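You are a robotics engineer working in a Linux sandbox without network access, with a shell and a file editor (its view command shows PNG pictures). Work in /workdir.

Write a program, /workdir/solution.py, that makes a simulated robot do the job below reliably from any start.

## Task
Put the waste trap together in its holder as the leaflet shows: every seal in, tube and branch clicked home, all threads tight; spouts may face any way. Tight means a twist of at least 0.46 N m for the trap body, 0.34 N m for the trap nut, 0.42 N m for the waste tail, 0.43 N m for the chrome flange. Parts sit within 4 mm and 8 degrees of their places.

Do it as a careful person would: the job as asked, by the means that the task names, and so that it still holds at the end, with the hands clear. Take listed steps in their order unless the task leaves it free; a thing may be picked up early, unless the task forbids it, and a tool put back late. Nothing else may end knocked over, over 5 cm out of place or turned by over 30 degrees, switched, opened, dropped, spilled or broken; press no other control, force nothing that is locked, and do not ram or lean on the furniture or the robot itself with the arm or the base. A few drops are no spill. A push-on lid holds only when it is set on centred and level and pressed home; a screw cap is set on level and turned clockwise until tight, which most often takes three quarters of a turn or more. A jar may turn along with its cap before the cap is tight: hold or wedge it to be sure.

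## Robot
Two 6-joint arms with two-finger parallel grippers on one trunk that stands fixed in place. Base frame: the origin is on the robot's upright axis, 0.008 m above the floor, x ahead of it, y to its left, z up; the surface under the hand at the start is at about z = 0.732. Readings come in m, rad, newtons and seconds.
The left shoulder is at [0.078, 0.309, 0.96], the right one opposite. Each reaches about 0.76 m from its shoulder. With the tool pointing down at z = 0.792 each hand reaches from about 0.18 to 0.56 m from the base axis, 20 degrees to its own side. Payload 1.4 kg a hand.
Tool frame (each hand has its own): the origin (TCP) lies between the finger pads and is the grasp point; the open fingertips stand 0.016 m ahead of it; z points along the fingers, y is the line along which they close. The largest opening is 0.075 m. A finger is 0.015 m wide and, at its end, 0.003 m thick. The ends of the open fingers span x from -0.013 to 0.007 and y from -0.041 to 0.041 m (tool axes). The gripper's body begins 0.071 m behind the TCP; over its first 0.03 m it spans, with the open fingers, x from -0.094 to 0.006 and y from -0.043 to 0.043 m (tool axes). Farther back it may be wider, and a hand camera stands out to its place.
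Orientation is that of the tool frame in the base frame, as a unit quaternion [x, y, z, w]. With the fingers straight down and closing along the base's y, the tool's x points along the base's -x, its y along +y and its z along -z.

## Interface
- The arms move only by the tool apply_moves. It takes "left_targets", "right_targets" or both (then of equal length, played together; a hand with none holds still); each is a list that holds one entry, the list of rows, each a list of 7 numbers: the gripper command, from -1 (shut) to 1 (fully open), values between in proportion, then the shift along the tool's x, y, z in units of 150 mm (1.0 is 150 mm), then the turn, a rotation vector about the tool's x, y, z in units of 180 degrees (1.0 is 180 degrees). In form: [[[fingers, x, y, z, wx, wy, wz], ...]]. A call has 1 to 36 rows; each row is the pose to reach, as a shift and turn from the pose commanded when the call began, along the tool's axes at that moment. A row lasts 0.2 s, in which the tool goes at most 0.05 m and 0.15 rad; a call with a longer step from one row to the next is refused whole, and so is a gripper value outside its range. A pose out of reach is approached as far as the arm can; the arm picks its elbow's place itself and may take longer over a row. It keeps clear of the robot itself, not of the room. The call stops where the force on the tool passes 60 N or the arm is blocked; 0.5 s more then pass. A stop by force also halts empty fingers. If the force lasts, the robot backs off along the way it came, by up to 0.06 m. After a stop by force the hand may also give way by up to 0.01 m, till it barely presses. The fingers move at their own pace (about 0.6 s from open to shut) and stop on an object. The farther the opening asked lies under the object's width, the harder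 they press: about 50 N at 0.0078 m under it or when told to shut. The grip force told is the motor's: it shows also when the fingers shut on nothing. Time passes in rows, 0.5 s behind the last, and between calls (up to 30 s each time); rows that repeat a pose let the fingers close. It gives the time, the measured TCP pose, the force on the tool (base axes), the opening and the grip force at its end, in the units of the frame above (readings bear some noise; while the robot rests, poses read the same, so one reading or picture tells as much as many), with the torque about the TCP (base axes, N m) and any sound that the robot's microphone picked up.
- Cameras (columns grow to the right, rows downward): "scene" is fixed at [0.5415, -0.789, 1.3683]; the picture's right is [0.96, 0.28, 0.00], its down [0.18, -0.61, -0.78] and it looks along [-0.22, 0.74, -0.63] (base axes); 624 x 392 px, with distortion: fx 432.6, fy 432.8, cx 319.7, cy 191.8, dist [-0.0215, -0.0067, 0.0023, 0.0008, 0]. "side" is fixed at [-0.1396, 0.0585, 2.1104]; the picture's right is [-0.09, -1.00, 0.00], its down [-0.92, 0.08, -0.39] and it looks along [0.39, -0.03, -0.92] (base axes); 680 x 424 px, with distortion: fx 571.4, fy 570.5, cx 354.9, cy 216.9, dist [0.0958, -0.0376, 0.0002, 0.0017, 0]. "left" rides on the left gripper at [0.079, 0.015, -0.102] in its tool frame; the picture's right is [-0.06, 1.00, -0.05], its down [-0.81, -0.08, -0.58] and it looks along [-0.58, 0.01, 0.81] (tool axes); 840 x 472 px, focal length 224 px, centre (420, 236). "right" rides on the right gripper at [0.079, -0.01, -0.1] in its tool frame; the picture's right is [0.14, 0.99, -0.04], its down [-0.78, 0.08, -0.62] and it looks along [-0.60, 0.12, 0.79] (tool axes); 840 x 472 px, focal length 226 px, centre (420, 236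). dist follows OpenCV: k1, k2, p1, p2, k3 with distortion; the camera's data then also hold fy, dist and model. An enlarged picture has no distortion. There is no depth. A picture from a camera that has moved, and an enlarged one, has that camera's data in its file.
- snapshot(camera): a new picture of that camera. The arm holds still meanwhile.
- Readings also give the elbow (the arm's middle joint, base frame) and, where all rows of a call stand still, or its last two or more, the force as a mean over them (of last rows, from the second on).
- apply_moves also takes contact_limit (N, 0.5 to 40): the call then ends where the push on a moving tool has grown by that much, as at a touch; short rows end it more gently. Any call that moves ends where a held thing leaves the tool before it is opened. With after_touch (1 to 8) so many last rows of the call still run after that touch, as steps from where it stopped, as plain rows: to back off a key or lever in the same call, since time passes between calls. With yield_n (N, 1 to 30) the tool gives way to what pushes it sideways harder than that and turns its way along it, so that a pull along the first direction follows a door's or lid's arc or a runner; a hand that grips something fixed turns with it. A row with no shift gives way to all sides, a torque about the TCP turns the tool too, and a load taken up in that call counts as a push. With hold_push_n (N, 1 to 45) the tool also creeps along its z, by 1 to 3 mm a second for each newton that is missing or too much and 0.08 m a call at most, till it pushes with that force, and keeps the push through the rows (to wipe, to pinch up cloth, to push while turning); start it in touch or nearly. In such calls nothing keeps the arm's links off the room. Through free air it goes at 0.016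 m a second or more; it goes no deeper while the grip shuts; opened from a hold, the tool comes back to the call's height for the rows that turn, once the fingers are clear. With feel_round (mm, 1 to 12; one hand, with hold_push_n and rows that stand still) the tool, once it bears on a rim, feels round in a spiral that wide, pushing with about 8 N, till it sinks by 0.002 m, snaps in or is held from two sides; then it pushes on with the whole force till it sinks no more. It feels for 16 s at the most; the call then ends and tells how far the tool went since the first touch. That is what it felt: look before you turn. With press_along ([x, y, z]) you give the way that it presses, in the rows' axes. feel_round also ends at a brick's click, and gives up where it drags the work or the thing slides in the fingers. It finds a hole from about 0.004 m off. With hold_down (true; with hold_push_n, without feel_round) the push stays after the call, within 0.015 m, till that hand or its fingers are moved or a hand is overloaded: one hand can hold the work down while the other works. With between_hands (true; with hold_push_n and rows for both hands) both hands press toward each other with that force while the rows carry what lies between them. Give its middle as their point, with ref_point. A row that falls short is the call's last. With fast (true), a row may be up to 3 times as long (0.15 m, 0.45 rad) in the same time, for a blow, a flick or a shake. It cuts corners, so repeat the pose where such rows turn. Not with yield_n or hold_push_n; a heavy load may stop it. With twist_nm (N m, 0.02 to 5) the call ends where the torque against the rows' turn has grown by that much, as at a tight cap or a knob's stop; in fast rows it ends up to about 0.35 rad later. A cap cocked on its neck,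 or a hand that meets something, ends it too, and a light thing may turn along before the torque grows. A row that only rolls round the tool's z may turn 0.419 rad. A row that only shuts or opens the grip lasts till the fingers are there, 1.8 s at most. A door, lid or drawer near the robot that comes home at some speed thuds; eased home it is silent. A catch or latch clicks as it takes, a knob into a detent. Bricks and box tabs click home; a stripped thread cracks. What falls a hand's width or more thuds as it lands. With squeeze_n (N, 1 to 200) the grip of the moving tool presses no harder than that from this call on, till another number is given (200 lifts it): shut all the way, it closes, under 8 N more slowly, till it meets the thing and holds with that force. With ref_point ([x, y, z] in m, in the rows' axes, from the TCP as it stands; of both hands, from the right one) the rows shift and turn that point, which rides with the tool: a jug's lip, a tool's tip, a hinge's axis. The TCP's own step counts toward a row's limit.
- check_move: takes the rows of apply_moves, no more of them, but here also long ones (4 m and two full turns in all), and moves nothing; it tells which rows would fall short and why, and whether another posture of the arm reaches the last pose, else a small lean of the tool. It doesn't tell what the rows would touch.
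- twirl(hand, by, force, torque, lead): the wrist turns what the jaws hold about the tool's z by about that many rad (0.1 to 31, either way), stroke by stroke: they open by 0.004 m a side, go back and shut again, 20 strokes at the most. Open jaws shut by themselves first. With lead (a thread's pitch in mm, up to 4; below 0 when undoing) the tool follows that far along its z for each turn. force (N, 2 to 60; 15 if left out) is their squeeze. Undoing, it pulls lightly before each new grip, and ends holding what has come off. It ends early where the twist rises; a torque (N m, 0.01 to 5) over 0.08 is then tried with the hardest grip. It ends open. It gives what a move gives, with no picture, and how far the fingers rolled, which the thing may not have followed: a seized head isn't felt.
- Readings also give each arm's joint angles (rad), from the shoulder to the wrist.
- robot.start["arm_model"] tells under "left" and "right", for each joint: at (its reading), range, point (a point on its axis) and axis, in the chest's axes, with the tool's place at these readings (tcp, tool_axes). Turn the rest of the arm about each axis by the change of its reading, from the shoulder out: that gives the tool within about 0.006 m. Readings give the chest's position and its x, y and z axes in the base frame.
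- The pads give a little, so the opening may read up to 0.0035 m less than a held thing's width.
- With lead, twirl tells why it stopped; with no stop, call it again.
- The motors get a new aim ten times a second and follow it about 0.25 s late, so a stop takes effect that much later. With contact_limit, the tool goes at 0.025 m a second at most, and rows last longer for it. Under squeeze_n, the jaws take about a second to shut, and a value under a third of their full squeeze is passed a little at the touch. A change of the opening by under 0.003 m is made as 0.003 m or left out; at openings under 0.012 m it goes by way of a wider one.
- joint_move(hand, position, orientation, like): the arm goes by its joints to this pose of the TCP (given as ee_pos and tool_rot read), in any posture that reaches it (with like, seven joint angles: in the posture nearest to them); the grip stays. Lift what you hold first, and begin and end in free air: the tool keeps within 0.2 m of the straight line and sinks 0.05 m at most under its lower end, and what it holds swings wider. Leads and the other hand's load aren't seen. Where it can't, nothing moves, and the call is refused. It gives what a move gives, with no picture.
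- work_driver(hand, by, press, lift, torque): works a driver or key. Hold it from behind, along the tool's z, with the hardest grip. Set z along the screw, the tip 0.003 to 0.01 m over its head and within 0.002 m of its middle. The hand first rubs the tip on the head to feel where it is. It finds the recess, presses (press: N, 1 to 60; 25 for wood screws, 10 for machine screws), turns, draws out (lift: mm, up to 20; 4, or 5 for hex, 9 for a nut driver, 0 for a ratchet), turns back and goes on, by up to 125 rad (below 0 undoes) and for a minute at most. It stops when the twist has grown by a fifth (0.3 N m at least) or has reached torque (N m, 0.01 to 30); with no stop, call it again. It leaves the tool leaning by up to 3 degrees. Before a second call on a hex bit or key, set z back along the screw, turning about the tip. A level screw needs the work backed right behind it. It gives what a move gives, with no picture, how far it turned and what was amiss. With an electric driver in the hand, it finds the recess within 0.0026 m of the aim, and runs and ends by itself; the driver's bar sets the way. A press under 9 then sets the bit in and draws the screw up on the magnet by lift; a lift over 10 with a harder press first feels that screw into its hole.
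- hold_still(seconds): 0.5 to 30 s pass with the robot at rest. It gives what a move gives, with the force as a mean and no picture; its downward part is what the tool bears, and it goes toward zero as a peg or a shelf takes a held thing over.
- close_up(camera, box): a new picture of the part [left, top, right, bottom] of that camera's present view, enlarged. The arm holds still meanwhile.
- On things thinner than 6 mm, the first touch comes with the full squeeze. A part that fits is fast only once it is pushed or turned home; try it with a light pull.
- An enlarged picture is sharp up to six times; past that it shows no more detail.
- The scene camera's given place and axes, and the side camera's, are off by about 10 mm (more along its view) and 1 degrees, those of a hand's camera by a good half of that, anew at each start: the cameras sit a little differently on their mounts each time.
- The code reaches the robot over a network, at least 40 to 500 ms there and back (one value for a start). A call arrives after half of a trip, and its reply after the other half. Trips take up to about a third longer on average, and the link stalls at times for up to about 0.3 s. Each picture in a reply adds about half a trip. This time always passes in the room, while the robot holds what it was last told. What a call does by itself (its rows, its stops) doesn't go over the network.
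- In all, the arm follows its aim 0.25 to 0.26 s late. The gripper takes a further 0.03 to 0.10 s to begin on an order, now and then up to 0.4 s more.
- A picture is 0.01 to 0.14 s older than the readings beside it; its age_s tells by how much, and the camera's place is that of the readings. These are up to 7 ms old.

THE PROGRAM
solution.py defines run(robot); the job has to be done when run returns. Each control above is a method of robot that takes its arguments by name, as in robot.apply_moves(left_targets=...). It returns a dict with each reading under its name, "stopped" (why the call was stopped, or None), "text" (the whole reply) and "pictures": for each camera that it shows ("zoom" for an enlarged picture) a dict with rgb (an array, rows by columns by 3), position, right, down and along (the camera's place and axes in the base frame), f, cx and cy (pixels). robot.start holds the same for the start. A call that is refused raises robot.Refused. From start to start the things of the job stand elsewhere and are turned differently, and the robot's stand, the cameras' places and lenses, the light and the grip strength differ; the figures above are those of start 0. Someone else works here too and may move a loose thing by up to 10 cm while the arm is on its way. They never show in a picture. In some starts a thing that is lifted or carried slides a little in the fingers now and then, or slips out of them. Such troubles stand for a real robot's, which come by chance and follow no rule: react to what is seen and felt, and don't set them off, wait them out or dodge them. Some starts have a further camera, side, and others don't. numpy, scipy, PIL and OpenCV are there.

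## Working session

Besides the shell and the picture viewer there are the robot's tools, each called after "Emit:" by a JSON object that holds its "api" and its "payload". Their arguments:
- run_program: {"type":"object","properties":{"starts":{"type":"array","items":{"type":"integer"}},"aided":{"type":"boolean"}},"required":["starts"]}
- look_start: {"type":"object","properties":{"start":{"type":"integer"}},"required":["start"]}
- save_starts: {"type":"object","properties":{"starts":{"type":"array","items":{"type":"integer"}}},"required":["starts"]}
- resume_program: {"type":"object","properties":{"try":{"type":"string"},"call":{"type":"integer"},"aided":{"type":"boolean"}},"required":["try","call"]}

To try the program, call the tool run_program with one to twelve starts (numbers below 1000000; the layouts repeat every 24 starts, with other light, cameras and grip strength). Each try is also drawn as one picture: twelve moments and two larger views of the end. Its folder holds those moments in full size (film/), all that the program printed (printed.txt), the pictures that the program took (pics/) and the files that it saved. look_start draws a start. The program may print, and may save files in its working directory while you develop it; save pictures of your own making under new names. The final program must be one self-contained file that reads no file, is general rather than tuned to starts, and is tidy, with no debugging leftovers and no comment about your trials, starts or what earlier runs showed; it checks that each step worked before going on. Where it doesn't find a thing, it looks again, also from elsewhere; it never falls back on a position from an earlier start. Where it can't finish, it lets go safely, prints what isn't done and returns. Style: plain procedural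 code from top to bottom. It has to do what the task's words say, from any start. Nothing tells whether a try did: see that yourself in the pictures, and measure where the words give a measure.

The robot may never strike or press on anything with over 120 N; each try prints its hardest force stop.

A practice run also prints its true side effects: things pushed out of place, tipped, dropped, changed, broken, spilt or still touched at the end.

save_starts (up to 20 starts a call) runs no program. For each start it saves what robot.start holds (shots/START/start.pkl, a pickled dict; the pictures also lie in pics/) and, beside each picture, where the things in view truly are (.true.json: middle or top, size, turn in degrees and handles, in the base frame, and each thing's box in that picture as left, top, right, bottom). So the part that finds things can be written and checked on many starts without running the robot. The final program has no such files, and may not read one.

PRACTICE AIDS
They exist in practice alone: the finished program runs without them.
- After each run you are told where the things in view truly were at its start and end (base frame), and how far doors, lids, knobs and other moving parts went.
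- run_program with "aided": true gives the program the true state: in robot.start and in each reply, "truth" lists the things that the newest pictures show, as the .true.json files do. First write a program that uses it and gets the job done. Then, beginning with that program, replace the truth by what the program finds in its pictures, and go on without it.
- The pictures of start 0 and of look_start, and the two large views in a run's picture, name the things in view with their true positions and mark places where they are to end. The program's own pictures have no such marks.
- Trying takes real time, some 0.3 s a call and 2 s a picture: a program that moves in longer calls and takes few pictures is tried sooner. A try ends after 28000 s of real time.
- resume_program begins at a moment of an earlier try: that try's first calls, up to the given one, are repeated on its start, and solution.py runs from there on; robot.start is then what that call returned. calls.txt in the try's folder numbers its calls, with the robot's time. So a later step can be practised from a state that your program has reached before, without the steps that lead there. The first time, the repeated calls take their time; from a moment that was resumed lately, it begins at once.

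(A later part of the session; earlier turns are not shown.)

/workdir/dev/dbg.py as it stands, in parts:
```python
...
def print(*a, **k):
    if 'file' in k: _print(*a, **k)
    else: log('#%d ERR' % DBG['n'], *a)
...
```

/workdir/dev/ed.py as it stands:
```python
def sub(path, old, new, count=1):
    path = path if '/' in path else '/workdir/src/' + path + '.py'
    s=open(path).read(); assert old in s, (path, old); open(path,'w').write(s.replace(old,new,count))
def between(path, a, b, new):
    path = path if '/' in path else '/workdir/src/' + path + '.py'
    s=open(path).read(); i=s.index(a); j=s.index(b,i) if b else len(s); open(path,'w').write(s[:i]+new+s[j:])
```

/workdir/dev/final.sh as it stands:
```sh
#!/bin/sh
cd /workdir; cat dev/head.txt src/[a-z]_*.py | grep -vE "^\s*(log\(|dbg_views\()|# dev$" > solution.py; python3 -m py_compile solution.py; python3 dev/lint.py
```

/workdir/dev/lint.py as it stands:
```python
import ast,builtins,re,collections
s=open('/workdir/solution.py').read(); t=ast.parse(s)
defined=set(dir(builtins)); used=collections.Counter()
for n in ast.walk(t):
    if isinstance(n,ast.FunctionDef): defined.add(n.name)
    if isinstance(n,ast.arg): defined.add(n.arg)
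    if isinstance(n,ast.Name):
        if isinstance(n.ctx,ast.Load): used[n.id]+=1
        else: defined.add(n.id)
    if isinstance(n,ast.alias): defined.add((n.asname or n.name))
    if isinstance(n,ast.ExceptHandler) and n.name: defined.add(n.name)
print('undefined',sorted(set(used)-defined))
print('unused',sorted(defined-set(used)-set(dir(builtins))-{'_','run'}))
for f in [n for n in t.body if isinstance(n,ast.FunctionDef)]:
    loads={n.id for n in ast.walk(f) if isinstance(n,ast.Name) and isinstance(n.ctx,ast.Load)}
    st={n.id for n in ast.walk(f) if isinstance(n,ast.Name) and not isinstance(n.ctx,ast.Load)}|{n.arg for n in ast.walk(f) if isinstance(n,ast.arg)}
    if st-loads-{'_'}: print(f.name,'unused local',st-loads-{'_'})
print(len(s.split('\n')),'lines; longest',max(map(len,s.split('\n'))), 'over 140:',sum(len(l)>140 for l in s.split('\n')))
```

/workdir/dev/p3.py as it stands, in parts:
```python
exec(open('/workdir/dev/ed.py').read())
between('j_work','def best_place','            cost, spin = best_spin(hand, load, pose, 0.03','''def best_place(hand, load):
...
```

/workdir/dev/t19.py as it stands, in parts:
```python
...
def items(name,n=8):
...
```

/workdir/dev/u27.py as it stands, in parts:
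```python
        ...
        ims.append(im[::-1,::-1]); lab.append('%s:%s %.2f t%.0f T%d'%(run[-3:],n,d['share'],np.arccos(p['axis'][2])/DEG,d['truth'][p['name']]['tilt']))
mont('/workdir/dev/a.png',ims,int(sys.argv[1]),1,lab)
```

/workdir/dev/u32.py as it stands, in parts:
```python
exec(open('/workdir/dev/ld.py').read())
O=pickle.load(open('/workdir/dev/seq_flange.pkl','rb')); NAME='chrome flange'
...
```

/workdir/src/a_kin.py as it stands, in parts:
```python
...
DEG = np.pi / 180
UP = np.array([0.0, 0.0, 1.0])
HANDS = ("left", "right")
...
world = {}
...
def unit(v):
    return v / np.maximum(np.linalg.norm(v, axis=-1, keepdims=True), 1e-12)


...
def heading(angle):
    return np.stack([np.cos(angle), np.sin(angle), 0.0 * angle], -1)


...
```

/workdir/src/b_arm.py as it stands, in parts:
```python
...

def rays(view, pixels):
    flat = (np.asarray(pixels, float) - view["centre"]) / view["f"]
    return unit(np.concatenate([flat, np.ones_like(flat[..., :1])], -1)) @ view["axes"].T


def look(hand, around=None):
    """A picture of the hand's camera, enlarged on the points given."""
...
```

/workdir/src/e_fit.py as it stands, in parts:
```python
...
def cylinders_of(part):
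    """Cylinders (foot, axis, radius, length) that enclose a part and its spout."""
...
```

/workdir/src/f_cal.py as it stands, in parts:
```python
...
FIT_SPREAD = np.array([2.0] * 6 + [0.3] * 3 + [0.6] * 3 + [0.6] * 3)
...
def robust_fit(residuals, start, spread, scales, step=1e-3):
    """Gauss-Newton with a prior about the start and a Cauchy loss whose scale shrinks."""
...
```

```bash
cd /workdir && python3 - <<'EOF'
exec(open('/workdir/dev/ed.py').read())
old='''def rays(view, pixels):
    flat = (np.asarray(pixels, float) - view["centre"]) / view["f"]
    return unit(np.concatenate([flat, np.ones_like(flat[..., :1])], -1)) @ view["axes"].T


'''
sub('b_arm',old,'')
open('/workdir/dev/ld.py','a').write('\n'+old)
EOF
sh dev/final.sh; awk 'length>140{print FILENAME": "$0}' src/*.py | grep -v "log("
```

```text
undefined []
unused []
2283 lines; longest 147 over 140: 5
src/f_cal.py:     values = robust_fit(residuals, np.concatenate([world[hand]["fit"] for hand in HANDS]), np.tile(FIT_SPREAD, 2), [10, 5, 3, 2, 1, 0.7, 0.5, 0.5])
src/h_plan.py:     return np.vstack(spheres + [np.r_[foot + axis * (length - radius / 2), 1.2 * radius] for foot, axis, radius, length in cylinders_of(load)[1:]])
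src/h_plan.py:     shapes = [shape for name, part in world["parts"].items() if name not in world["fitted"] for shape in cylinders_of(part)[name in ignore:]]
src/j_work.py:         world["bars"] = [part if bar["name"] == name and np.linalg.norm(bar["foot"] - part["foot"]) < 0.04 else bar for bar in world["bars"]]
src/k_fit.py:             guesses += [moved(hanging, aside * radius_of(name) * low, tilt * np.cross(UP, low)) for low in heading(np.arange(12) * 30 * DEG)]
```

```bash
cd /workdir && python3 - <<'EOF'
exec(open('/workdir/dev/ed.py').read())
sub('f_cal','''    values = robust_fit(residuals, np.concatenate([world[hand]["fit"] for hand in HANDS]), np.tile(FIT_SPREAD, 2), [10, 5, 3, 2, 1, 0.7, 0.5, 0.5])
''','''    start = np.concatenate([world[hand]["fit"] for hand in HANDS])
    values = robust_fit(residuals, start, np.tile(FIT_SPREAD, 2), [10, 5, 3, 2, 1, 0.7, 0.5, 0.5])
''')
sub('h_plan','''    return np.vstack(spheres + [np.r_[foot + axis * (length - radius / 2), 1.2 * radius] for foot, axis, radius, length in cylinders_of(load)[1:]])
''','''    spouts = [np.r_[foot + axis * (length - radius / 2), 1.2 * radius] for foot, axis, radius, length in cylinders_of(load)[1:]]
    return np.vstack(spheres + spouts)
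''')
sub('h_plan','''    shapes = [shape for name, part in world["parts"].items() if name not in world["fitted"] for shape in cylinders_of(part)[name in ignore:]]
''','''    shapes = [shape for name, part in world["parts"].items() if name not in world["fitted"]
              for shape in cylinders_of(part)[name in ignore:]]
''')
sub('j_work','''< 0.04 else bar for bar in world["bars"]]
''','''< 0.04 else bar
                         for bar in world["bars"]]
''')
sub('k_fit','''tilt * np.cross(UP, low)) for low in heading(np.arange(12) * 30 * DEG)]
''','''tilt * np.cross(UP, low))
                        for low in heading(np.arange(12) * 30 * DEG)]
''')
EOF
sh dev/final.sh; time python3 dev/mock.py 5; cp -r src dev/src_bak_047
```

```text
undefined []
unused []
2288 lines; longest 140 over 140: 0
5 total 712 290 90 ['black 19s 11c 7p cpu0', 'trap 94s 28c 5p cpu1', 'dip 59s 29c 12p cpu3', 'red 18s 10c 7p cpu0', 'yellow 22s 15c 6p cpu0', 'trap 102s 34c 6p cpu1', 'hose 21s 11c 5p cpu0', 'blue 54s 29c 10p cpu2', 'waste 104s 34c 5p cpu1', 'overflow 59s 31c 9p cpu1', 'orange 19s 10c 7p cpu1', 'chrome 109s 35c 5p cpu1', 'basin 25s 12c 6p cpu0']
real	0m19.210s
user	0m18.898s
sys	0m0.376s
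```

Emit:
{"api": "run_program", "payload": {"starts": [200,201,202,203,204,205,206,207,208,209,210,211]}}

```text
start 200: the program ran to its end; ended at 1122 s after 574 calls; force stops 0; side effects: none; picture: runs/047_start200/film.png
truly, at the start (base frame, m): black cup seal middle [0.33, 0.051, 0.761], turned -116.0 degrees; red pipe seal middle [0.281, -0.3, 0.762], turned 84.0 degrees; yellow slip ring middle [0.437, 0.14, 0.761], turned 65.0 degrees; blue washer middle [0.359, -0.401, 0.761], turned -93.0 degrees; overflow collar middle [0.536, -0.384, 0.761], turned 143.0 degrees; orange sink seal middle [0.341, 0.152, 0.762], turned -76.0 degrees; basin stopper middle [0.5, 0.05, 0.765], turned 13.0 degrees; trap body middle [0.416, -0.261, 0.784], turned 135.0 degrees; dip tube middle [0.525, 0.269, 0.767], turned 99.0 degrees; trap nut middle [0.323, -0.04, 0.763], turned 95.0 degrees; hose branch middle [0.31, -0.132, 0.779], turned 135.0 degrees; waste tail middle [0.434, 0.226, 0.772], turned -84.0 degrees; chrome flange middle [0.227, -0.363, 0.765], turned 175.0 degrees; trap cup middle [0.441, -0.088, 0.777], turned -98.0 degrees; green work board middle [0.399, -0.083, 0.754], turned -98.0 degrees; numbered head middle [0.593, 0.479, 0.85], turned -98.0 degrees
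truly, at the end (base frame, m): black cup seal middle [0.442, -0.088, 0.789], turned -175.0 degrees; red pipe seal middle [0.441, -0.089, 0.859], turned 36.0 degrees; yellow slip ring middle [0.441, -0.089, 0.863], turned 10.0 degrees; blue washer middle [0.442, -0.089, 0.925], turned 12.0 degrees; overflow collar middle [0.431, -0.087, 0.955], turned 169.0 degrees; orange sink seal middle [0.442, -0.088, 0.968], turned -124.0 degrees; basin stopper middle [0.442, -0.089, 0.983], turned 15.0 degrees; trap body middle [0.451, -0.095, 0.824], turned -35.0 degrees; dip tube middle [0.442, -0.088, 0.864], turned 12.0 degrees; trap nut middle [0.442, -0.088, 0.857], turned -112.0 degrees; hose branch middle [0.431, -0.084, 0.911], turned 160.0 degrees; waste tail middle [0.442, -0.088, 0.948], turned 49.0 degrees; chrome flange middle [0.442, -0.088, 0.965], turned -43.0 degrees; numbered head middle [0.593, 0.479, 0.85], turned -98.0 degrees; tamper guard middle [0.593, 0.479, 0.848], turned -98.0 degrees
Mishap: the trap body is not where it was.
The trap is put together.

start 201: the program ran to its end; ended at 1426 s after 796 calls; force stops 0; side effects: none; picture: runs/047_start201/film.png
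truly, at the start (base frame, m): black cup seal middle [0.471, 0.135, 0.765], turned -104.0 degrees; red pipe seal middle [0.584, 0.217, 0.766], turned 57.0 degrees; yellow slip ring middle [0.418, -0.218, 0.765], turned 54.0 degrees; blue washer middle [0.488, 0.235, 0.765], turned -108.0 degrees; overflow collar middle [0.593, -0.331, 0.765], turned 87.0 degrees; orange sink seal middle [0.49, -0.321, 0.766], turned -113.0 degrees; basin stopper middle [0.751, 0.238, 0.769], turned -111.0 degrees; trap body middle [0.467, -0.11, 0.788], turned 2.0 degrees; dip tube middle [0.471, 0.039, 0.771], turned 166.0 degrees; trap nut middle [0.347, -0.281, 0.767], turned -1.0 degrees; hose branch middle [0.396, 0.024, 0.783], turned -142.0 degrees; waste tail middle [0.572, 0.294, 0.776], turned 167.0 degrees; chrome flange middle [0.638, 0.105, 0.769], turned 46.0 degrees
truly, at the end (base frame, m): black cup seal middle [0.58, -0.012, 0.793], turned -81.0 degrees; red pipe seal middle [0.58, -0.01, 0.904], turned -27.0 degrees; yellow slip ring middle [0.511, -0.225, 0.757], turned -18.0 degrees; blue washer middle [0.488, 0.235, 0.765], turned -108.0 degrees; overflow collar middle [0.594, -0.331, 0.765], turned 87.0 degrees; orange sink seal middle [0.49, -0.321, 0.766], turned -113.0 degrees; basin stopper middle [0.751, 0.238, 0.769], turned -111.0 degrees; trap body middle [0.57, -0.007, 0.828], turned 154.0 degrees; dip tube middle [0.58, -0.012, 0.869], turned 166.0 degrees; trap nut middle [0.348, -0.281, 0.767], turned -1.0 degrees; hose branch middle [0.397, 0.024, 0.783], turned -142.0 degrees; waste tail middle [0.503, 0.326, 0.776], turned 162.0 degrees; chrome flange middle [0.639, 0.105, 0.769], turned 46.0 degrees
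Mishap: the trap does not stand as it did.
Mishap: the yellow slip ring would not start on the dip tube.
Mishap: the yellow slip ring would not start on the dip tube.
Mishap: the yellow slip ring would not start on the dip tube.
Mishap: the yellow slip ring would not start on the dip tube.
Mishap: the yellow slip ring would not start on the dip tube.
Stopped: the yellow slip ring could not be fitted. Not done: yellow slip ring, trap nut, hose branch, blue washer, waste tail, overflow collar, orange sink seal, chrome flange, basin stopper.

start 202: the program ran to its end; ended at 1060 s after 594 calls; force stops 0; side effects: none; picture: runs/047_start202/film.png
truly, at the start (base frame, m): black cup seal middle [0.439, 0.206, 0.77], turned 98.0 degrees; red pipe seal middle [0.419, -0.15, 0.77], turned -100.0 degrees; yellow slip ring middle [0.533, 0.302, 0.77], turned 89.0 degrees; blue washer middle [0.435, 0.306, 0.77], turned -77.0 degrees; overflow collar middle [0.628, -0.22, 0.77], turned -71.0 degrees; orange sink seal middle [0.507, -0.243, 0.771], turned -73.0 degrees; basin stopper middle [0.474, 0.143, 0.774], turned 71.0 degrees; trap body middle [0.56, -0.091, 0.792], turned 24.0 degrees; dip tube middle [0.563, 0.207, 0.776], turned -178.0 degrees; trap nut middle [0.384, 0.067, 0.772], turned 125.0 degrees; hose branch middle [0.591, 0.422, 0.788], turned 145.0 degrees; waste tail middle [0.487, 0.438, 0.781], turned -47.0 degrees; chrome flange middle [0.353, -0.279, 0.774], turned 154.0 degrees; green work board middle [0.517, 0.077, 0.762], turned -93.0 degrees; trap cup middle [0.559, 0.075, 0.786], turned -93.0 degrees
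truly, at the end (base frame, m): black cup seal middle [0.559, 0.075, 0.798], turned 133.0 degrees; red pipe seal middle [0.559, 0.075, 0.868], turned -53.0 degrees; yellow slip ring middle [0.56, 0.074, 0.872], turned -13.0 degrees; blue washer middle [0.56, 0.074, 0.934], turned -164.0 degrees; overflow collar middle [0.568, 0.073, 0.964], turned -10.0 degrees; orange sink seal middle [0.559, 0.075, 0.977], turned 29.0 degrees; basin stopper middle [0.559, 0.075, 0.992], turned 66.0 degrees; trap body middle [0.549, 0.071, 0.832], turned -160.0 degrees; dip tube middle [0.559, 0.075, 0.873], turned -117.0 degrees; trap nut middle [0.559, 0.075, 0.866], turned -48.0 degrees; hose branch middle [0.554, 0.085, 0.92], turned 115.0 degrees; waste tail middle [0.559, 0.075, 0.957], turned 74.0 degrees; chrome flange middle [0.559, 0.075, 0.974], turned -3.0 degrees
The trap is put together.

start 203: the program ran to its end; ended at 1293 s after 738 calls; force stops 0; side effects: none; picture: runs/047_start203/film.png
truly, at the start (base frame, m): black cup seal middle [0.427, 0.184, 0.759], turned 82.0 degrees; red pipe seal middle [0.483, -0.168, 0.759], turned -57.0 degrees; yellow slip ring middle [0.501, 0.296, 0.759], turned 125.0 degrees; blue washer middle [0.408, 0.277, 0.759], turned -76.0 degrees; overflow collar middle [0.713, -0.212, 0.759], turned 174.0 degrees; orange sink seal middle [0.593, -0.242, 0.76], turned -82.0 degrees; basin stopper middle [0.492, 0.108, 0.762], turned -135.0 degrees; trap body middle [0.45, -0.01, 0.781], turned -29.0 degrees; dip tube middle [0.558, 0.416, 0.765], turned -138.0 degrees; trap nut middle [0.554, -0.119, 0.761], turned -151.0 degrees; hose branch middle [0.363, 0.411, 0.777], turned 12.0 degrees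; waste tail middle [0.649, 0.177, 0.77], turned 77.0 degrees; chrome flange middle [0.476, -0.26, 0.763], turned 6.0 degrees; numbered head middle [0.554, 0.665, 0.847], turned -81.0 degrees; tamper guard middle [0.554, 0.665, 0.846], turned -81.0 degrees
truly, at the end (base frame, m): black cup seal middle [0.574, 0.079, 0.787], turned 114.0 degrees; red pipe seal middle [0.574, 0.079, 0.856], turned -13.0 degrees; yellow slip ring middle [0.574, 0.079, 0.861], turned 130.0 degrees; blue washer middle [0.574, 0.079, 0.923], turned -47.0 degrees; overflow collar middle [0.565, 0.08, 0.953], turned 171.0 degrees; orange sink seal middle [0.574, 0.079, 0.966], turned -36.0 degrees; basin stopper middle [0.574, 0.079, 0.981], turned -153.0 degrees; trap body middle [0.564, 0.084, 0.821], turned 150.0 degrees; dip tube middle [0.574, 0.079, 0.862], turned -124.0 degrees; trap nut middle [0.574, 0.079, 0.855], turned 48.0 degrees; hose branch middle [0.582, 0.07, 0.909], turned -48.0 degrees; waste tail middle [0.574, 0.079, 0.946], turned -127.0 degrees; chrome flange middle [0.574, 0.079, 0.963], turned -153.0 degrees; numbered head middle [0.554, 0.665, 0.847], turned -81.0 degrees; tamper guard middle [0.554, 0.665, 0.846], turned -81.0 degrees
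The trap is put together.

start 204: the program ran to its end; ended at 1004 s after 511 calls; force stops 0; side effects: none; picture: runs/047_start204/film.png
truly, at the start (base frame, m): black cup seal middle [0.364, 0.243, 0.764], turned 78.0 degrees; red pipe seal middle [0.441, -0.101, 0.764], turned -78.0 degrees; yellow slip ring middle [0.44, 0.365, 0.764], turned 92.0 degrees; blue washer middle [0.553, -0.171, 0.764], turned 115.0 degrees; overflow collar middle [0.665, -0.139, 0.764], turned -71.0 degrees; orange sink seal middle [0.345, 0.343, 0.765], turned -78.0 degrees; basin stopper middle [0.57, 0.346, 0.767], turned 160.0 degrees; trap body middle [0.371, 0.114, 0.786], turned -32.0 degrees; dip tube middle [0.474, 0.499, 0.77], turned -123.0 degrees; trap nut middle [0.454, 0.016, 0.766], turned -29.0 degrees; hose branch middle [0.29, 0.388, 0.782], turned -153.0 degrees; waste tail middle [0.254, 0.481, 0.775], turned -117.0 degrees; chrome flange middle [0.419, -0.204, 0.768], turned 46.0 degrees; green work board middle [0.478, 0.142, 0.756], turned -78.0 degrees; trap cup middle [0.519, 0.151, 0.78], turned -78.0 degrees
truly, at the end (base frame, m): black cup seal middle [0.52, 0.15, 0.792], turned 104.0 degrees; red pipe seal middle [0.519, 0.151, 0.861], turned -38.0 degrees; yellow slip ring middle [0.519, 0.151, 0.866], turned 138.0 degrees; blue washer middle [0.52, 0.151, 0.928], turned 140.0 degrees; overflow collar middle [0.53, 0.148, 0.958], turned -8.0 degrees; orange sink seal middle [0.519, 0.15, 0.971], turned -39.0 degrees; basin stopper middle [0.52, 0.151, 0.985], turned 139.0 degrees; trap body middle [0.51, 0.156, 0.826], turned 151.0 degrees; dip tube middle [0.52, 0.15, 0.867], turned 85.0 degrees; trap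 nut middle [0.52, 0.15, 0.86], turned 165.0 degrees; hose branch middle [0.513, 0.16, 0.914], turned 127.0 degrees; waste tail middle [0.519, 0.15, 0.951], turned -68.0 degrees; chrome flange middle [0.519, 0.15, 0.968], turned -110.0 degrees; numbered head middle [0.469, 0.736, 0.852], turned -78.0 degrees; tamper guard middle [0.469, 0.736, 0.851], turned -78.0 degrees; scrap tray middle [0.465, 0.63, 0.754], turned -93.0 degrees
Mishap: the overflow collar slipped out of the fingers.
The trap is put together.

start 205: the program ran to its end; ended at 1174 s after 621 calls; force stops 0; side effects: none; picture: runs/047_start205/film.png
truly, at the start (base frame, m): black cup seal middle [0.421, 0.083, 0.753], turned 102.0 degrees; red pipe seal middle [0.512, 0.192, 0.753], turned -93.0 degrees; yellow slip ring middle [0.445, -0.272, 0.753], turned 103.0 degrees; blue washer middle [0.546, -0.355, 0.753], turned 79.0 degrees; overflow collar middle [0.653, -0.339, 0.753], turned -20.0 degrees; orange sink seal middle [0.413, 0.183, 0.754], turned -92.0 degrees; basin stopper middle [0.551, 0.235, 0.756], turned 169.0 degrees; trap body middle [0.398, -0.023, 0.775], turned 122.0 degrees; dip tube middle [0.667, 0.091, 0.759], turned 178.0 degrees; trap nut middle [0.469, -0.168, 0.755], turned -145.0 degrees; hose branch middle [0.544, 0.071, 0.771], turned -95.0 degrees; waste tail middle [0.481, 0.307, 0.764], turned 2.0 degrees; chrome flange middle [0.483, -0.334, 0.757], turned 123.0 degrees; numbered head middle [0.596, 0.554, 0.841], turned -86.0 degrees; tamper guard middle [0.596, 0.554, 0.84], turned -86.0 degrees; scrap tray middle [0.586, 0.453, 0.743], turned -105.0 degrees
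truly, at the end (base frame, m): black cup seal middle [0.56, -0.032, 0.781], turned 62.0 degrees; red pipe seal middle [0.56, -0.031, 0.85], turned -47.0 degrees; yellow slip ring middle [0.561, -0.032, 0.855], turned -175.0 degrees; blue washer middle [0.561, -0.033, 0.917], turned 151.0 degrees; overflow collar middle [0.567, -0.026, 0.947], turned 37.0 degrees; orange sink seal middle [0.56, -0.032, 0.96], turned -152.0 degrees; basin stopper middle [0.56, -0.032, 0.975], turned 140.0 degrees; trap body middle [0.556, -0.042, 0.815], turned -111.0 degrees; dip tube middle [0.56, -0.032, 0.856], turned -170.0 degrees; trap nut middle [0.56, -0.032, 0.849], turned 35.0 degrees; hose branch middle [0.561, -0.043, 0.903], turned -88.0 degrees; waste tail middle [0.56, -0.032, 0.94], turned 128.0 degrees; chrome flange middle [0.56, -0.032, 0.957], turned -29.0 degrees; numbered head middle [0.596, 0.554, 0.841], turned -86.0 degrees; tamper guard middle [0.596, 0.554, 0.84], turned -86.0 degrees; corroded capsule middle [0.547, 0.592, 0.748], turned -50.0 degrees
Mishap: the hose branch is not where it was.
The trap is put together.

start 206: the program ran to its end; ended at 1205 s after 609 calls; force stops 0; side effects: none; picture: runs/047_start206/film.png
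truly, at the start (base frame, m): black cup seal middle [0.408, 0.018, 0.771], turned -113.0 degrees; red pipe seal middle [0.324, -0.327, 0.771], turned -104.0 degrees; yellow slip ring middle [0.531, 0.092, 0.771], turned -90.0 degrees; blue washer middle [0.389, -0.436, 0.771], turned -85.0 degrees; overflow collar middle [0.477, -0.434, 0.771], turned -153.0 degrees; orange sink seal middle [0.436, 0.117, 0.772], turned -123.0 degrees; basin stopper middle [0.664, 0.132, 0.774], turned -99.0 degrees; trap body middle [0.458, -0.24, 0.793], turned -9.0 degrees; dip tube middle [0.486, -0.011, 0.777], turned 133.0 degrees; trap nut middle [0.301, -0.172, 0.773], turned -83.0 degrees; hose branch middle [0.584, -0.006, 0.789], turned -69.0 degrees; waste tail middle [0.445, 0.205, 0.782], turned -13.0 degrees; chrome flange middle [0.269, -0.388, 0.775], turned 154.0 degrees; green work board middle [0.466, -0.125, 0.763], turned -104.0 degrees; trap cup middle [0.507, -0.135, 0.787], turned -104.0 degrees; numbered head middle [0.722, 0.41, 0.859], turned -104.0 degrees
truly, at the end (base frame, m): black cup seal middle [0.507, -0.135, 0.799], turned -169.0 degrees; red pipe seal middle [0.506, -0.135, 0.868], turned -4.0 degrees; yellow slip ring middle [0.507, -0.136, 0.873], turned -139.0 degrees; blue washer middle [0.508, -0.136, 0.935], turned 5.0 degrees; overflow collar middle [0.499, -0.141, 0.965], turned -148.0 degrees; orange sink seal middle [0.507, -0.135, 0.978], turned -163.0 degrees; basin stopper middle [0.506, -0.135, 0.992], turned -145.0 degrees; trap body middle [0.496, -0.134, 0.833], turned 175.0 degrees; dip tube middle [0.507, -0.135, 0.874], turned 144.0 degrees; trap nut middle [0.507, -0.135, 0.867], turned 65.0 degrees; hose branch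 middle [0.509, -0.147, 0.921], turned -78.0 degrees; waste tail middle [0.507, -0.135, 0.958], turned 122.0 degrees; chrome flange middle [0.507, -0.135, 0.975], turned 52.0 degrees
Mishap: the dip tube slipped out of the fingers.
Mishap: the grasp missed the red pipe seal.
Mishap: the orange sink seal slipped out of the fingers.
The trap is put together.

start 207: the program ran to its end; ended at 2361 s after 1008 calls; force stops 0; side effects: st cup on the floor; st ring on the floor; st body on the floor; st tube on the floor; st taper on the floor; st slip on the floor; picture: runs/047_start207/film.png
truly, at the start (base frame, m): black cup seal middle [0.382, 0.162, 0.753], turned 64.0 degrees; red pipe seal middle [0.357, -0.193, 0.753], turned -76.0 degrees; yellow slip ring middle [0.483, 0.253, 0.753], turned -115.0 degrees; blue washer middle [0.448, -0.291, 0.753], turned -100.0 degrees; overflow collar middle [0.564, -0.247, 0.753], turned 73.0 degrees; orange sink seal middle [0.394, 0.259, 0.754], turned -101.0 degrees; basin stopper middle [0.613, 0.323, 0.757], turned -100.0 degrees; trap body middle [0.46, -0.151, 0.775], turned 29.0 degrees; dip tube middle [0.634, 0.256, 0.759], turned 176.0 degrees; trap nut middle [0.409, -0.08, 0.755], turned 114.0 degrees; hose branch middle [0.36, 0.386, 0.771], turned 147.0 degrees; waste tail middle [0.54, 0.338, 0.764], turned -21.0 degrees; chrome flange middle [0.323, -0.019, 0.757], turned -91.0 degrees; green work board middle [0.462, 0.029, 0.745], turned -94.0 degrees; trap cup middle [0.504, 0.026, 0.769], turned -94.0 degrees
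truly, at the end (base frame, m): black cup seal middle [-0.359, 0.582, 0.021], turned -97.0 degrees; red pipe seal middle [-0.29, 0.573, 0.021], turned 83.0 degrees; yellow slip ring middle [-0.285, 0.572, 0.02], turned -98.0 degrees; blue washer middle [-0.224, 0.564, 0.021], turned 82.0 degrees; overflow collar middle [-0.195, 0.555, 0.03], turned -98.0 degrees; orange sink seal middle [-0.181, 0.558, 0.021], turned 82.0 degrees; basin stopper middle [0.483, 0.461, 0.751], turned -165.0 degrees; trap body middle [-0.326, 0.567, 0.018], turned -98.0 degrees; dip tube middle [-0.285, 0.572, 0.021], turned -98.0 degrees; trap nut middle [-0.291, 0.573, 0.021], turned 82.0 degrees; hose branch middle [-0.238, 0.561, 0.031], turned -98.0 degrees; waste tail middle [-0.201, 0.561, 0.021], turned -98.0 degrees; chrome flange middle [-0.184, 0.558, 0.021], turned -98.0 degrees; scrap tray middle [0.473, 0.517, 0.743], turned -81.0 degrees; numbered head middle [0.617, 0.602, 0.841], turned -94.0 degrees; tamper guard middle [0.617, 0.602, 0.84], turned -94.0 degrees
Mishap: the yellow slip ring would not start on the dip tube.
Mishap: the trap nut does not get tight.
Mishap: the trap nut does not sit in its place.
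Mishap: the trap does not stand as it did.
Mishap: the grasp missed the basin stopper.
Mishap: the basin stopper is not where it was.
Mishap: something is in the left arm's way.
Mishap: the basin stopper is nowhere to be seen.
Mishap: the basin stopper is nowhere to be seen.
Mishap: the basin stopper is nowhere to be seen.
Mishap: the basin stopper is nowhere to be seen.
Stopped: the basin stopper could not be fitted. Not done: basin stopper.

start 208: the program ran to its end; ended at 958 s after 510 calls; force stops 0; side effects: none; picture: runs/047_start208/film.png
truly, at the start (base frame, m): black cup seal middle [0.325, 0.179, 0.76], turned 108.0 degrees; red pipe seal middle [0.422, 0.284, 0.761], turned -116.0 degrees; yellow slip ring middle [0.333, -0.174, 0.76], turned -69.0 degrees; blue washer middle [0.326, 0.284, 0.76], turned 98.0 degrees; overflow collar middle [0.548, -0.031, 0.76], turned -170.0 degrees; orange sink seal middle [0.427, -0.261, 0.761], turned 68.0 degrees; basin stopper middle [0.335, 0.116, 0.764], turned -57.0 degrees; trap body middle [0.439, -0.121, 0.783], turned -24.0 degrees; dip tube middle [0.354, 0.023, 0.766], turned -163.0 degrees; trap nut middle [0.316, -0.042, 0.762], turned 92.0 degrees; hose branch middle [0.398, 0.408, 0.778], turned -47.0 degrees; waste tail middle [0.326, 0.409, 0.771], turned 94.0 degrees; chrome flange middle [0.263, -0.273, 0.764], turned -171.0 degrees; green work board middle [0.416, 0.057, 0.753], turned -89.0 degrees; trap cup middle [0.458, 0.058, 0.776], turned -89.0 degrees
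truly, at the end (base frame, m): black cup seal middle [0.458, 0.058, 0.788], turned 143.0 degrees; red pipe seal middle [0.458, 0.058, 0.858], turned -87.0 degrees; yellow slip ring middle [0.458, 0.058, 0.862], turned -158.0 degrees; blue washer middle [0.459, 0.058, 0.924], turned 133.0 degrees; overflow collar middle [0.451, 0.052, 0.954], turned -141.0 degrees; orange sink seal middle [0.459, 0.058, 0.967], turned 173.0 degrees; basin stopper middle [0.459, 0.058, 0.982], turned -43.0 degrees; trap body middle [0.448, 0.063, 0.823], turned 154.0 degrees; dip tube middle [0.458, 0.058, 0.863], turned 73.0 degrees; trap nut middle [0.458, 0.058, 0.856], turned -85.0 degrees; hose branch middle [0.458, 0.046, 0.91], turned -91.0 degrees; waste tail middle [0.458, 0.058, 0.947], turned 180.0 degrees; chrome flange middle [0.458, 0.058, 0.964], turned 44.0 degrees; numbered head middle [0.526, 0.641, 0.848], turned -89.0 degrees; tamper guard middle [0.526, 0.641, 0.847], turned -89.0 degrees
The trap is put together.

start 209: the program ran to its end; ended at 1283 s after 585 calls; force stops 0; side effects: none; picture: runs/047_start209/film.png
truly, at the start (base frame, m): black cup seal middle [0.427, 0.116, 0.757], turned -83.0 degrees; red pipe seal middle [0.547, 0.188, 0.757], turned 79.0 degrees; yellow slip ring middle [0.341, -0.227, 0.757], turned -82.0 degrees; blue washer middle [0.41, -0.339, 0.757], turned 76.0 degrees; overflow collar middle [0.484, -0.344, 0.757], turned 33.0 degrees; orange sink seal middle [0.456, 0.211, 0.758], turned -112.0 degrees; basin stopper middle [0.648, 0.076, 0.761], turned -136.0 degrees; trap body middle [0.448, -0.239, 0.779], turned -77.0 degrees; dip tube middle [0.517, 0.104, 0.763], turned 93.0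 degrees; trap nut middle [0.364, -0.136, 0.759], turned 15.0 degrees; hose branch middle [0.386, -0.018, 0.775], turned 112.0 degrees; waste tail middle [0.671, 0.287, 0.768], turned -89.0 degrees; chrome flange middle [0.257, -0.336, 0.761], turned 41.0 degrees; green work board middle [0.481, -0.027, 0.749], turned -104.0 degrees; trap cup middle [0.523, -0.038, 0.773], turned -104.0 degrees
truly, at the end (base frame, m): black cup seal middle [0.523, -0.038, 0.785], turned -130.0 degrees; red pipe seal middle [0.522, -0.038, 0.855], turned 118.0 degrees; yellow slip ring middle [0.523, -0.038, 0.859], turned -177.0 degrees; blue washer middle [0.522, -0.038, 0.921], turned 63.0 degrees; overflow collar middle [0.529, -0.031, 0.951], turned 41.0 degrees; orange sink seal middle [0.522, -0.037, 0.964], turned -154.0 degrees; basin stopper middle [0.522, -0.037, 0.979], turned -136.0 degrees; trap body middle [0.513, -0.031, 0.819], turned 145.0 degrees; dip tube middle [0.523, -0.037, 0.86], turned 151.0 degrees; trap nut middle [0.523, -0.037, 0.853], turned -172.0 degrees; hose branch middle [0.523, -0.026, 0.907], turned 87.0 degrees; waste tail middle [0.523, -0.037, 0.944], turned 43.0 degrees; chrome flange middle [0.523, -0.037, 0.961], turned -29.0 degrees
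Mishap: the grasp missed the red pipe seal.
The trap is put together.

start 210: the program ran to its end; ended at 1116 s after 582 calls; force stops 0; side effects: none; picture: runs/047_start210/film.png
truly, at the start (base frame, m): black cup seal middle [0.331, 0.068, 0.759], turned 76.0 degrees; red pipe seal middle [0.308, -0.283, 0.759], turned -102.0 degrees; yellow slip ring middle [0.439, 0.163, 0.759], turned -89.0 degrees; blue washer middle [0.397, -0.381, 0.759], turned -94.0 degrees; overflow collar middle [0.54, -0.263, 0.759], turned 31.0 degrees; orange sink seal middle [0.345, 0.169, 0.76], turned -104.0 degrees; basin stopper middle [0.554, 0.059, 0.763], turned -63.0 degrees; trap body middle [0.43, -0.167, 0.781], turned -8.0 degrees; dip tube middle [0.504, 0.263, 0.765], turned 21.0 degrees; trap nut middle [0.238, -0.382, 0.761], turned 109.0 degrees; hose branch middle [0.333, -0.094, 0.777], turned 153.0 degrees; waste tail middle [0.505, 0.158, 0.77], turned 79.0 degrees; chrome flange middle [0.367, -0.269, 0.763], turned -67.0 degrees; green work board middle [0.413, -0.062, 0.751], turned -94.0 degrees; trap cup middle [0.455, -0.065, 0.775], turned -94.0 degrees; leaflet middle [0.703, -0.089, 0.871], turned -93.0 degrees
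truly, at the end (base frame, m): black cup seal middle [0.455, -0.065, 0.787], turned 21.0 degrees; red pipe seal middle [0.455, -0.065, 0.857], turned -143.0 degrees; yellow slip ring middle [0.455, -0.065, 0.861], turned -116.0 degrees; blue washer middle [0.454, -0.065, 0.923], turned 11.0 degrees; overflow collar middle [0.462, -0.059, 0.953], turned 38.0 degrees; orange sink seal middle [0.455, -0.065, 0.966], turned -154.0 degrees; basin stopper middle [0.455, -0.065, 0.981], turned -49.0 degrees; trap body middle [0.444, -0.066, 0.821], turned -173.0 degrees; dip tube middle [0.455, -0.065, 0.862], turned 37.0 degrees; trap nut middle [0.455, -0.065, 0.855], turned -57.0 degrees; hose branch middle [0.444, -0.062, 0.909], turned 164.0 degrees; waste tail middle [0.455, -0.065, 0.946], turned -151.0 degrees; chrome flange middle [0.455, -0.065, 0.963], turned 129.0 degrees; scrap tray middle [0.531, 0.415, 0.749], turned -88.0 degrees
Mishap: the trap does not stand as it did.
Mishap: the basin stopper does not sit in its place.
The trap is put together.

start 211: the program ran to its end; ended at 1469 s after 843 calls; force stops 0; side effects: none; picture: runs/047_start211/film.png
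truly, at the start (base frame, m): black cup seal middle [0.447, 0.125, 0.762], turned 68.0 degrees; red pipe seal middle [0.557, 0.205, 0.762], turned 84.0 degrees; yellow slip ring middle [0.363, -0.22, 0.762], turned -89.0 degrees; blue washer middle [0.439, -0.329, 0.762], turned -103.0 degrees; overflow collar middle [0.543, -0.317, 0.762], turned -128.0 degrees; orange sink seal middle [0.462, 0.224, 0.763], turned -83.0 degrees; basin stopper middle [0.698, 0.159, 0.766], turned -123.0 degrees; trap body middle [0.505, -0.173, 0.784], turned -63.0 degrees; dip tube middle [0.449, 0.036, 0.768], turned -144.0 degrees; trap nut middle [0.362, -0.044, 0.764], turned -93.0 degrees; hose branch middle [0.676, 0.284, 0.78], turned -23.0 degrees; waste tail middle [0.567, 0.141, 0.773], turned -76.0 degrees; chrome flange middle [0.308, -0.303, 0.766], turned 22.0 degrees; green work board middle [0.502, -0.015, 0.754], turned -103.0 degrees; trap cup middle [0.543, -0.024, 0.778], turned -103.0 degrees
truly, at the end (base frame, m): black cup seal middle [0.543, -0.024, 0.79], turned 30.0 degrees; red pipe seal middle [0.543, -0.024, 0.859], turned -18.0 degrees; blue washer middle [0.544, -0.024, 0.926], turned 2.0 degrees; overflow collar middle [0.539, -0.033, 0.956], turned -120.0 degrees; orange sink seal middle [0.543, -0.024, 0.969], turned -171.0 degrees; basin stopper middle [0.543, -0.024, 0.985], turned -138.0 degrees; trap body middle [0.534, -0.018, 0.824], turned 145.0 degrees; dip tube middle [0.543, -0.024, 0.865], turned -95.0 degrees; trap nut middle [0.543, -0.024, 0.858], turned 72.0 degrees; hose branch middle [0.551, -0.033, 0.912], turned -51.0 degrees; waste tail middle [0.543, -0.024, 0.949], turned 73.0 degrees; chrome flange middle [0.543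, -0.024, 0.966], turned 177.0 degrees
Mishap: the yellow slip ring would not start on the dip tube.
Mishap: the grasp missed the yellow slip ring.
Mishap: the basin stopper slipped out of the fingers.
The trap is put together.
```

```bash
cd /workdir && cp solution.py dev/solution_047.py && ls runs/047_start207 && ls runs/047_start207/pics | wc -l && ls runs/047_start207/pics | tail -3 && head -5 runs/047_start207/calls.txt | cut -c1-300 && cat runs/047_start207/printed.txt
```

```text
calls.txt
film
film.png
pics
printed.txt
solution.py
512
995_right.png
998_left.json
998_left.png
1 3.0 s apply_moves
2 6.2 s apply_moves
3 8.9 s apply_moves
4 9.3 s snapshot
5 9.9 s close_up
Mishap: the yellow slip ring would not start on the dip tube.
Mishap: the trap nut does not get tight.
Mishap: the trap nut does not sit in its place.
Mishap: the trap does not stand as it did.
Mishap: the grasp missed the basin stopper.
Mishap: the basin stopper is not where it was.
Mishap: something is in the left arm's way.
Mishap: the basin stopper is nowhere to be seen.
Mishap: the basin stopper is nowhere to be seen.
Mishap: the basin stopper is nowhere to be seen.
Mishap: the basin stopper is nowhere to be seen.
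Stopped: the basin stopper could not be fitted. Not done: basin stopper.
```

View /workdir/runs/047_start207/film.png

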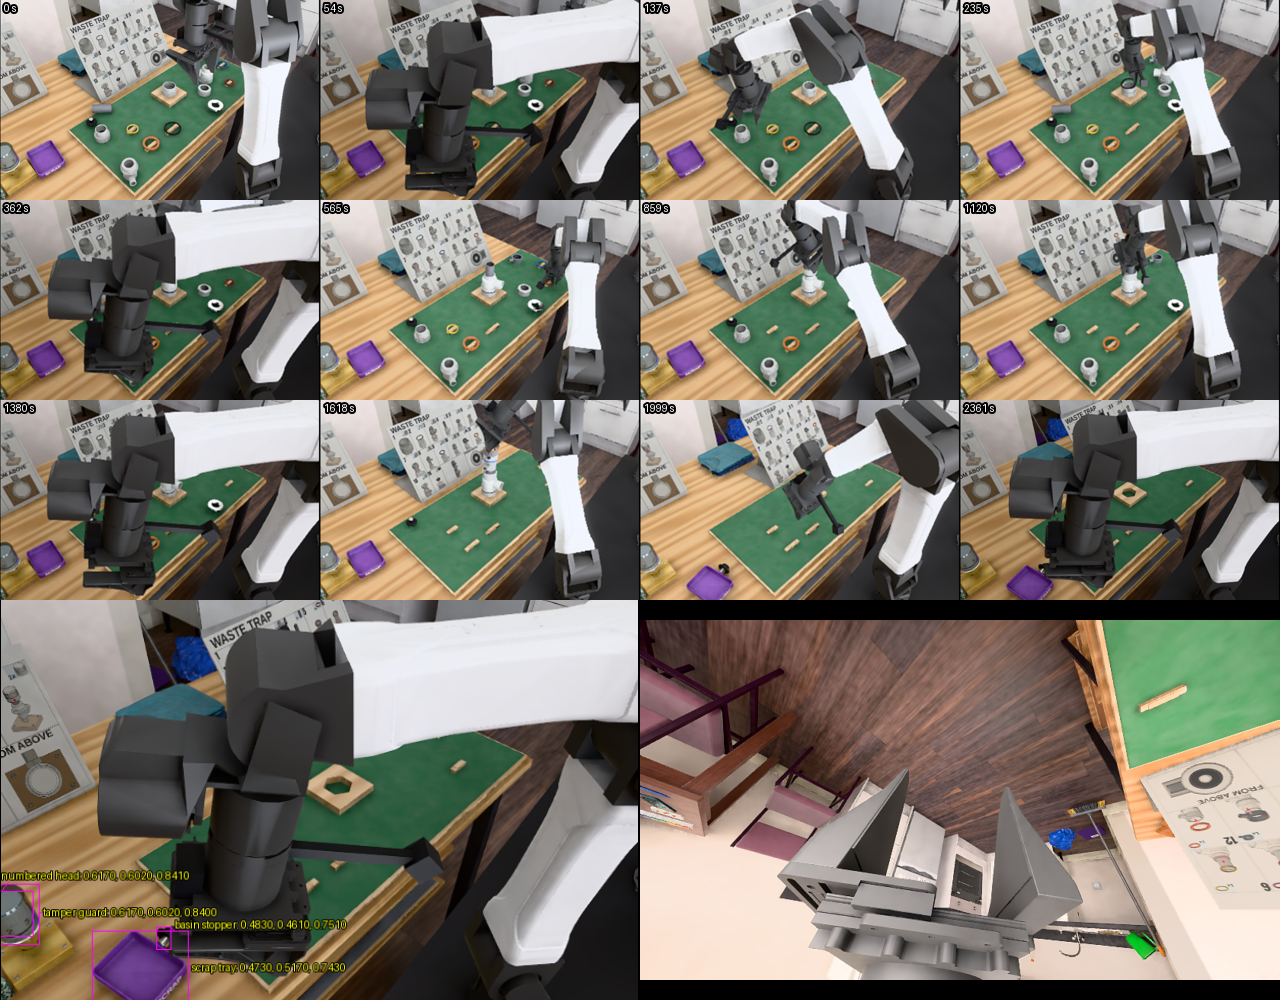

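```bash
cd /workdir && awk '$2>1600 && $2<2050' runs/047_start207/calls.txt | awk '{printf "%s:%d:%s ", $1,$2,substr($4,1,2); if (NF>4) printf "[%s] ", $0}' ; cat > dev/pm.py <<'EOF'
# pm.py run cols scale n n n ... (or a-b)
import sys,glob,cv2,numpy as np,os
run,cols,sc=sys.argv[1],int(sys.argv[2]),float(sys.argv[3]); ns=[]
for a in sys.argv[4:]:
    ns+=list(range(int(a.split('-')[0]),int(a.split('-')[-1])+1))
fs=[f for n in ns for f in sorted(glob.glob('/workdir/runs/%s/pics/%03d_*.png'%(run,n)))]
ims=[cv2.resize(cv2.imread(f),(int(840*sc),int(472*sc)),interpolation=cv2.INTER_AREA) for f in fs]
H,W=ims[0].shape[:2]; g=np.zeros((-(-len(ims)//cols)*H,cols*W,3),np.uint8)
for k,i in enumerate(ims):
    y,x=k//cols*H,k%cols*W; g[y:y+H,x:x+W]=i; cv2.putText(g,os.path.basename(fs[k])[:-4],(x+3,y+14),0,.45,(255,0,255),1)
cv2.imwrite('/workdir/dev/a.png',g); print(len(fs))
EOF
```

```text
747:1600:ap 748:1605:ap 749:1606:ap 750:1611:ap 751:1616:ap 752:1617:ap 753:1624:ap 754:1628:ap 755:1629:ap 756:1636:ap 757:1641:ap 758:1642:ap 759:1648:ap 760:1651:ap 761:1653:ap 762:1654:ap 763:1656:ap 764:1657:ap 765:1658:ap 766:1660:ap 767:1662:ap 768:1663:jo 769:1667:ap 770:1668:cl 771:1670:ap 772:1671:ap 773:1673:ap 774:1674:ap 775:1675:ap 776:1677:ap 777:1678:ap 778:1679:ap 779:1681:ap 780:1683:ap 781:1684:cl 782:1689:ap 783:1690:sn 784:1695:ap 785:1696:sn 786:1700:ap 787:1700:sn 788:1706:ap 789:1706:sn 790:1712:ap 791:1713:sn 792:1718:ap 793:1718:sn 794:1724:ap 795:1725:jo 796:1727:ap 797:1727:sn 798:1733:ap 799:1734:jo 800:1736:ap 801:1737:jo 802:1739:ap 803:1740:jo 804:1743:ap 805:1745:ap 806:1746:jo 807:1748:ap 808:1749:jo 809:1754:ap 810:1754:sn 811:1760:ap 812:1760:sn 813:1767:ap 814:1767:sn 815:1772:ap 816:1773:sn 817:1779:ap 818:1779:sn 819:1785:ap 820:1786:sn 821:1791:ap 822:1792:sn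 823:1798:ap 824:1798:sn 825:1805:ap 826:1805:sn 827:1811:ap 828:1811:sn 829:1818:ap 830:1818:sn 831:1823:ap 832:1823:sn 833:1830:ap 834:1833:ap 835:1834:sn 836:1840:ap 837:1840:sn 838:1843:ap 839:1844:sn 840:1850:ap 841:1851:sn 842:1856:ap 843:1856:sn 844:1861:ap 845:1861:sn 846:1866:ap 847:1867:sn 848:1873:ap 849:1873:sn 850:1876:ap 851:1877:sn 852:1883:ap 853:1884:sn 854:1889:ap 855:1890:sn 856:1895:ap 857:1896:sn 858:1902:ap 859:1907:ap 860:1907:sn 861:1913:ap 862:1913:sn 863:1920:ap 864:1920:sn 865:1925:ap 866:1926:sn 867:1932:ap 868:1933:sn 869:1938:ap 870:1939:sn 871:1944:ap 872:1945:sn 873:1951:ap 874:1951:sn 875:1958:ap 876:1958:sn 877:1964:ap 878:1964:sn 879:1971:ap 880:1971:sn 881:1976:ap 882:1976:sn 883:1983:ap 884:1986:ap 885:1987:sn 886:1994:ap 887:1994:sn 888:1999:ap 889:1999:sn 890:2006:ap 891:2007:sn 892:2012:ap 893:2012:sn 894:2017:ap 895:2017:sn 896:2022:ap 897:2023:sn 898:2028:ap 899:2029:sn 900:2032:ap 901:2032:sn 902:2039:ap 903:2039:sn 904:2045:ap 905:2045:sn 906:2049:ap 
```

```bash
cd /workdir && python3 dev/pm.py 047_start207 3 0.6 770-814
```

```text
7
```

View /workdir/dev/a.png

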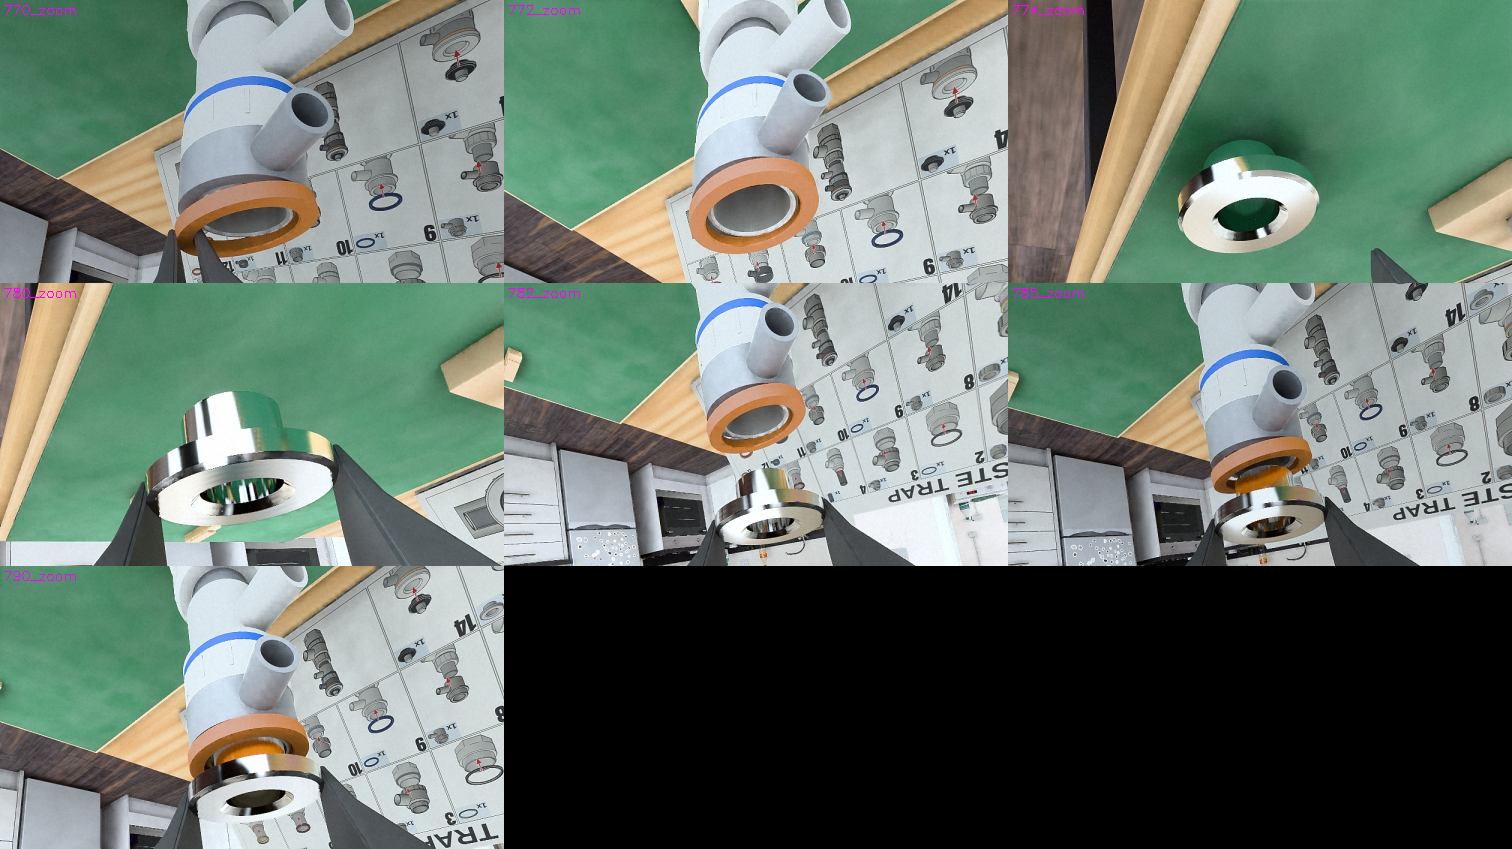

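```bash
cd /workdir && cat > dev/pm.py <<'EOF'
# pm.py run cols scale call call ... (or a-b)
import sys,glob,cv2,numpy as np,os
run,cols,sc=sys.argv[1],int(sys.argv[2]),float(sys.argv[3]); ns=[]
for a in sys.argv[4:]:
    ns+=list(range(int(a.split('-')[0]),int(a.split('-')[-1])+1))
allf=sorted([f for f in glob.glob('/workdir/runs/%s/pics/*.png'%run) if not os.path.basename(f).startswith('000')],key=lambda f:int(os.path.basename(f).split('_')[0]))
calls=[int(l.split()[0]) for l in open('/workdir/runs/%s/calls.txt'%run) if l.split()[3] in('snapshot','close_up')]
print(len(allf),len(calls))
fs=[(c,f) for c,f in zip(calls,allf) if c in ns]
ims=[cv2.resize(cv2.imread(f),(int(840*sc),int(472*sc)),interpolation=cv2.INTER_AREA)[::-1,::-1] for _,f in fs]
H,W=ims[0].shape[:2]; g=np.zeros((-(-len(ims)//cols)*H,cols*W,3),np.uint8)
for k,i in enumerate(ims):
    y,x=k//cols*H,k%cols*W; g[y:y+H,x:x+W]=i; cv2.putText(g,'%d %s'%(fs[k][0],os.path.basename(fs[k][1])[:-4]),(x+3,y+14),0,.45,(255,0,255),1)
cv2.imwrite('/workdir/dev/a.png',g); print(len(fs))
EOF
python3 dev/pm.py 047_start207 3 0.6 770-814
```

```text
252 252
12
```

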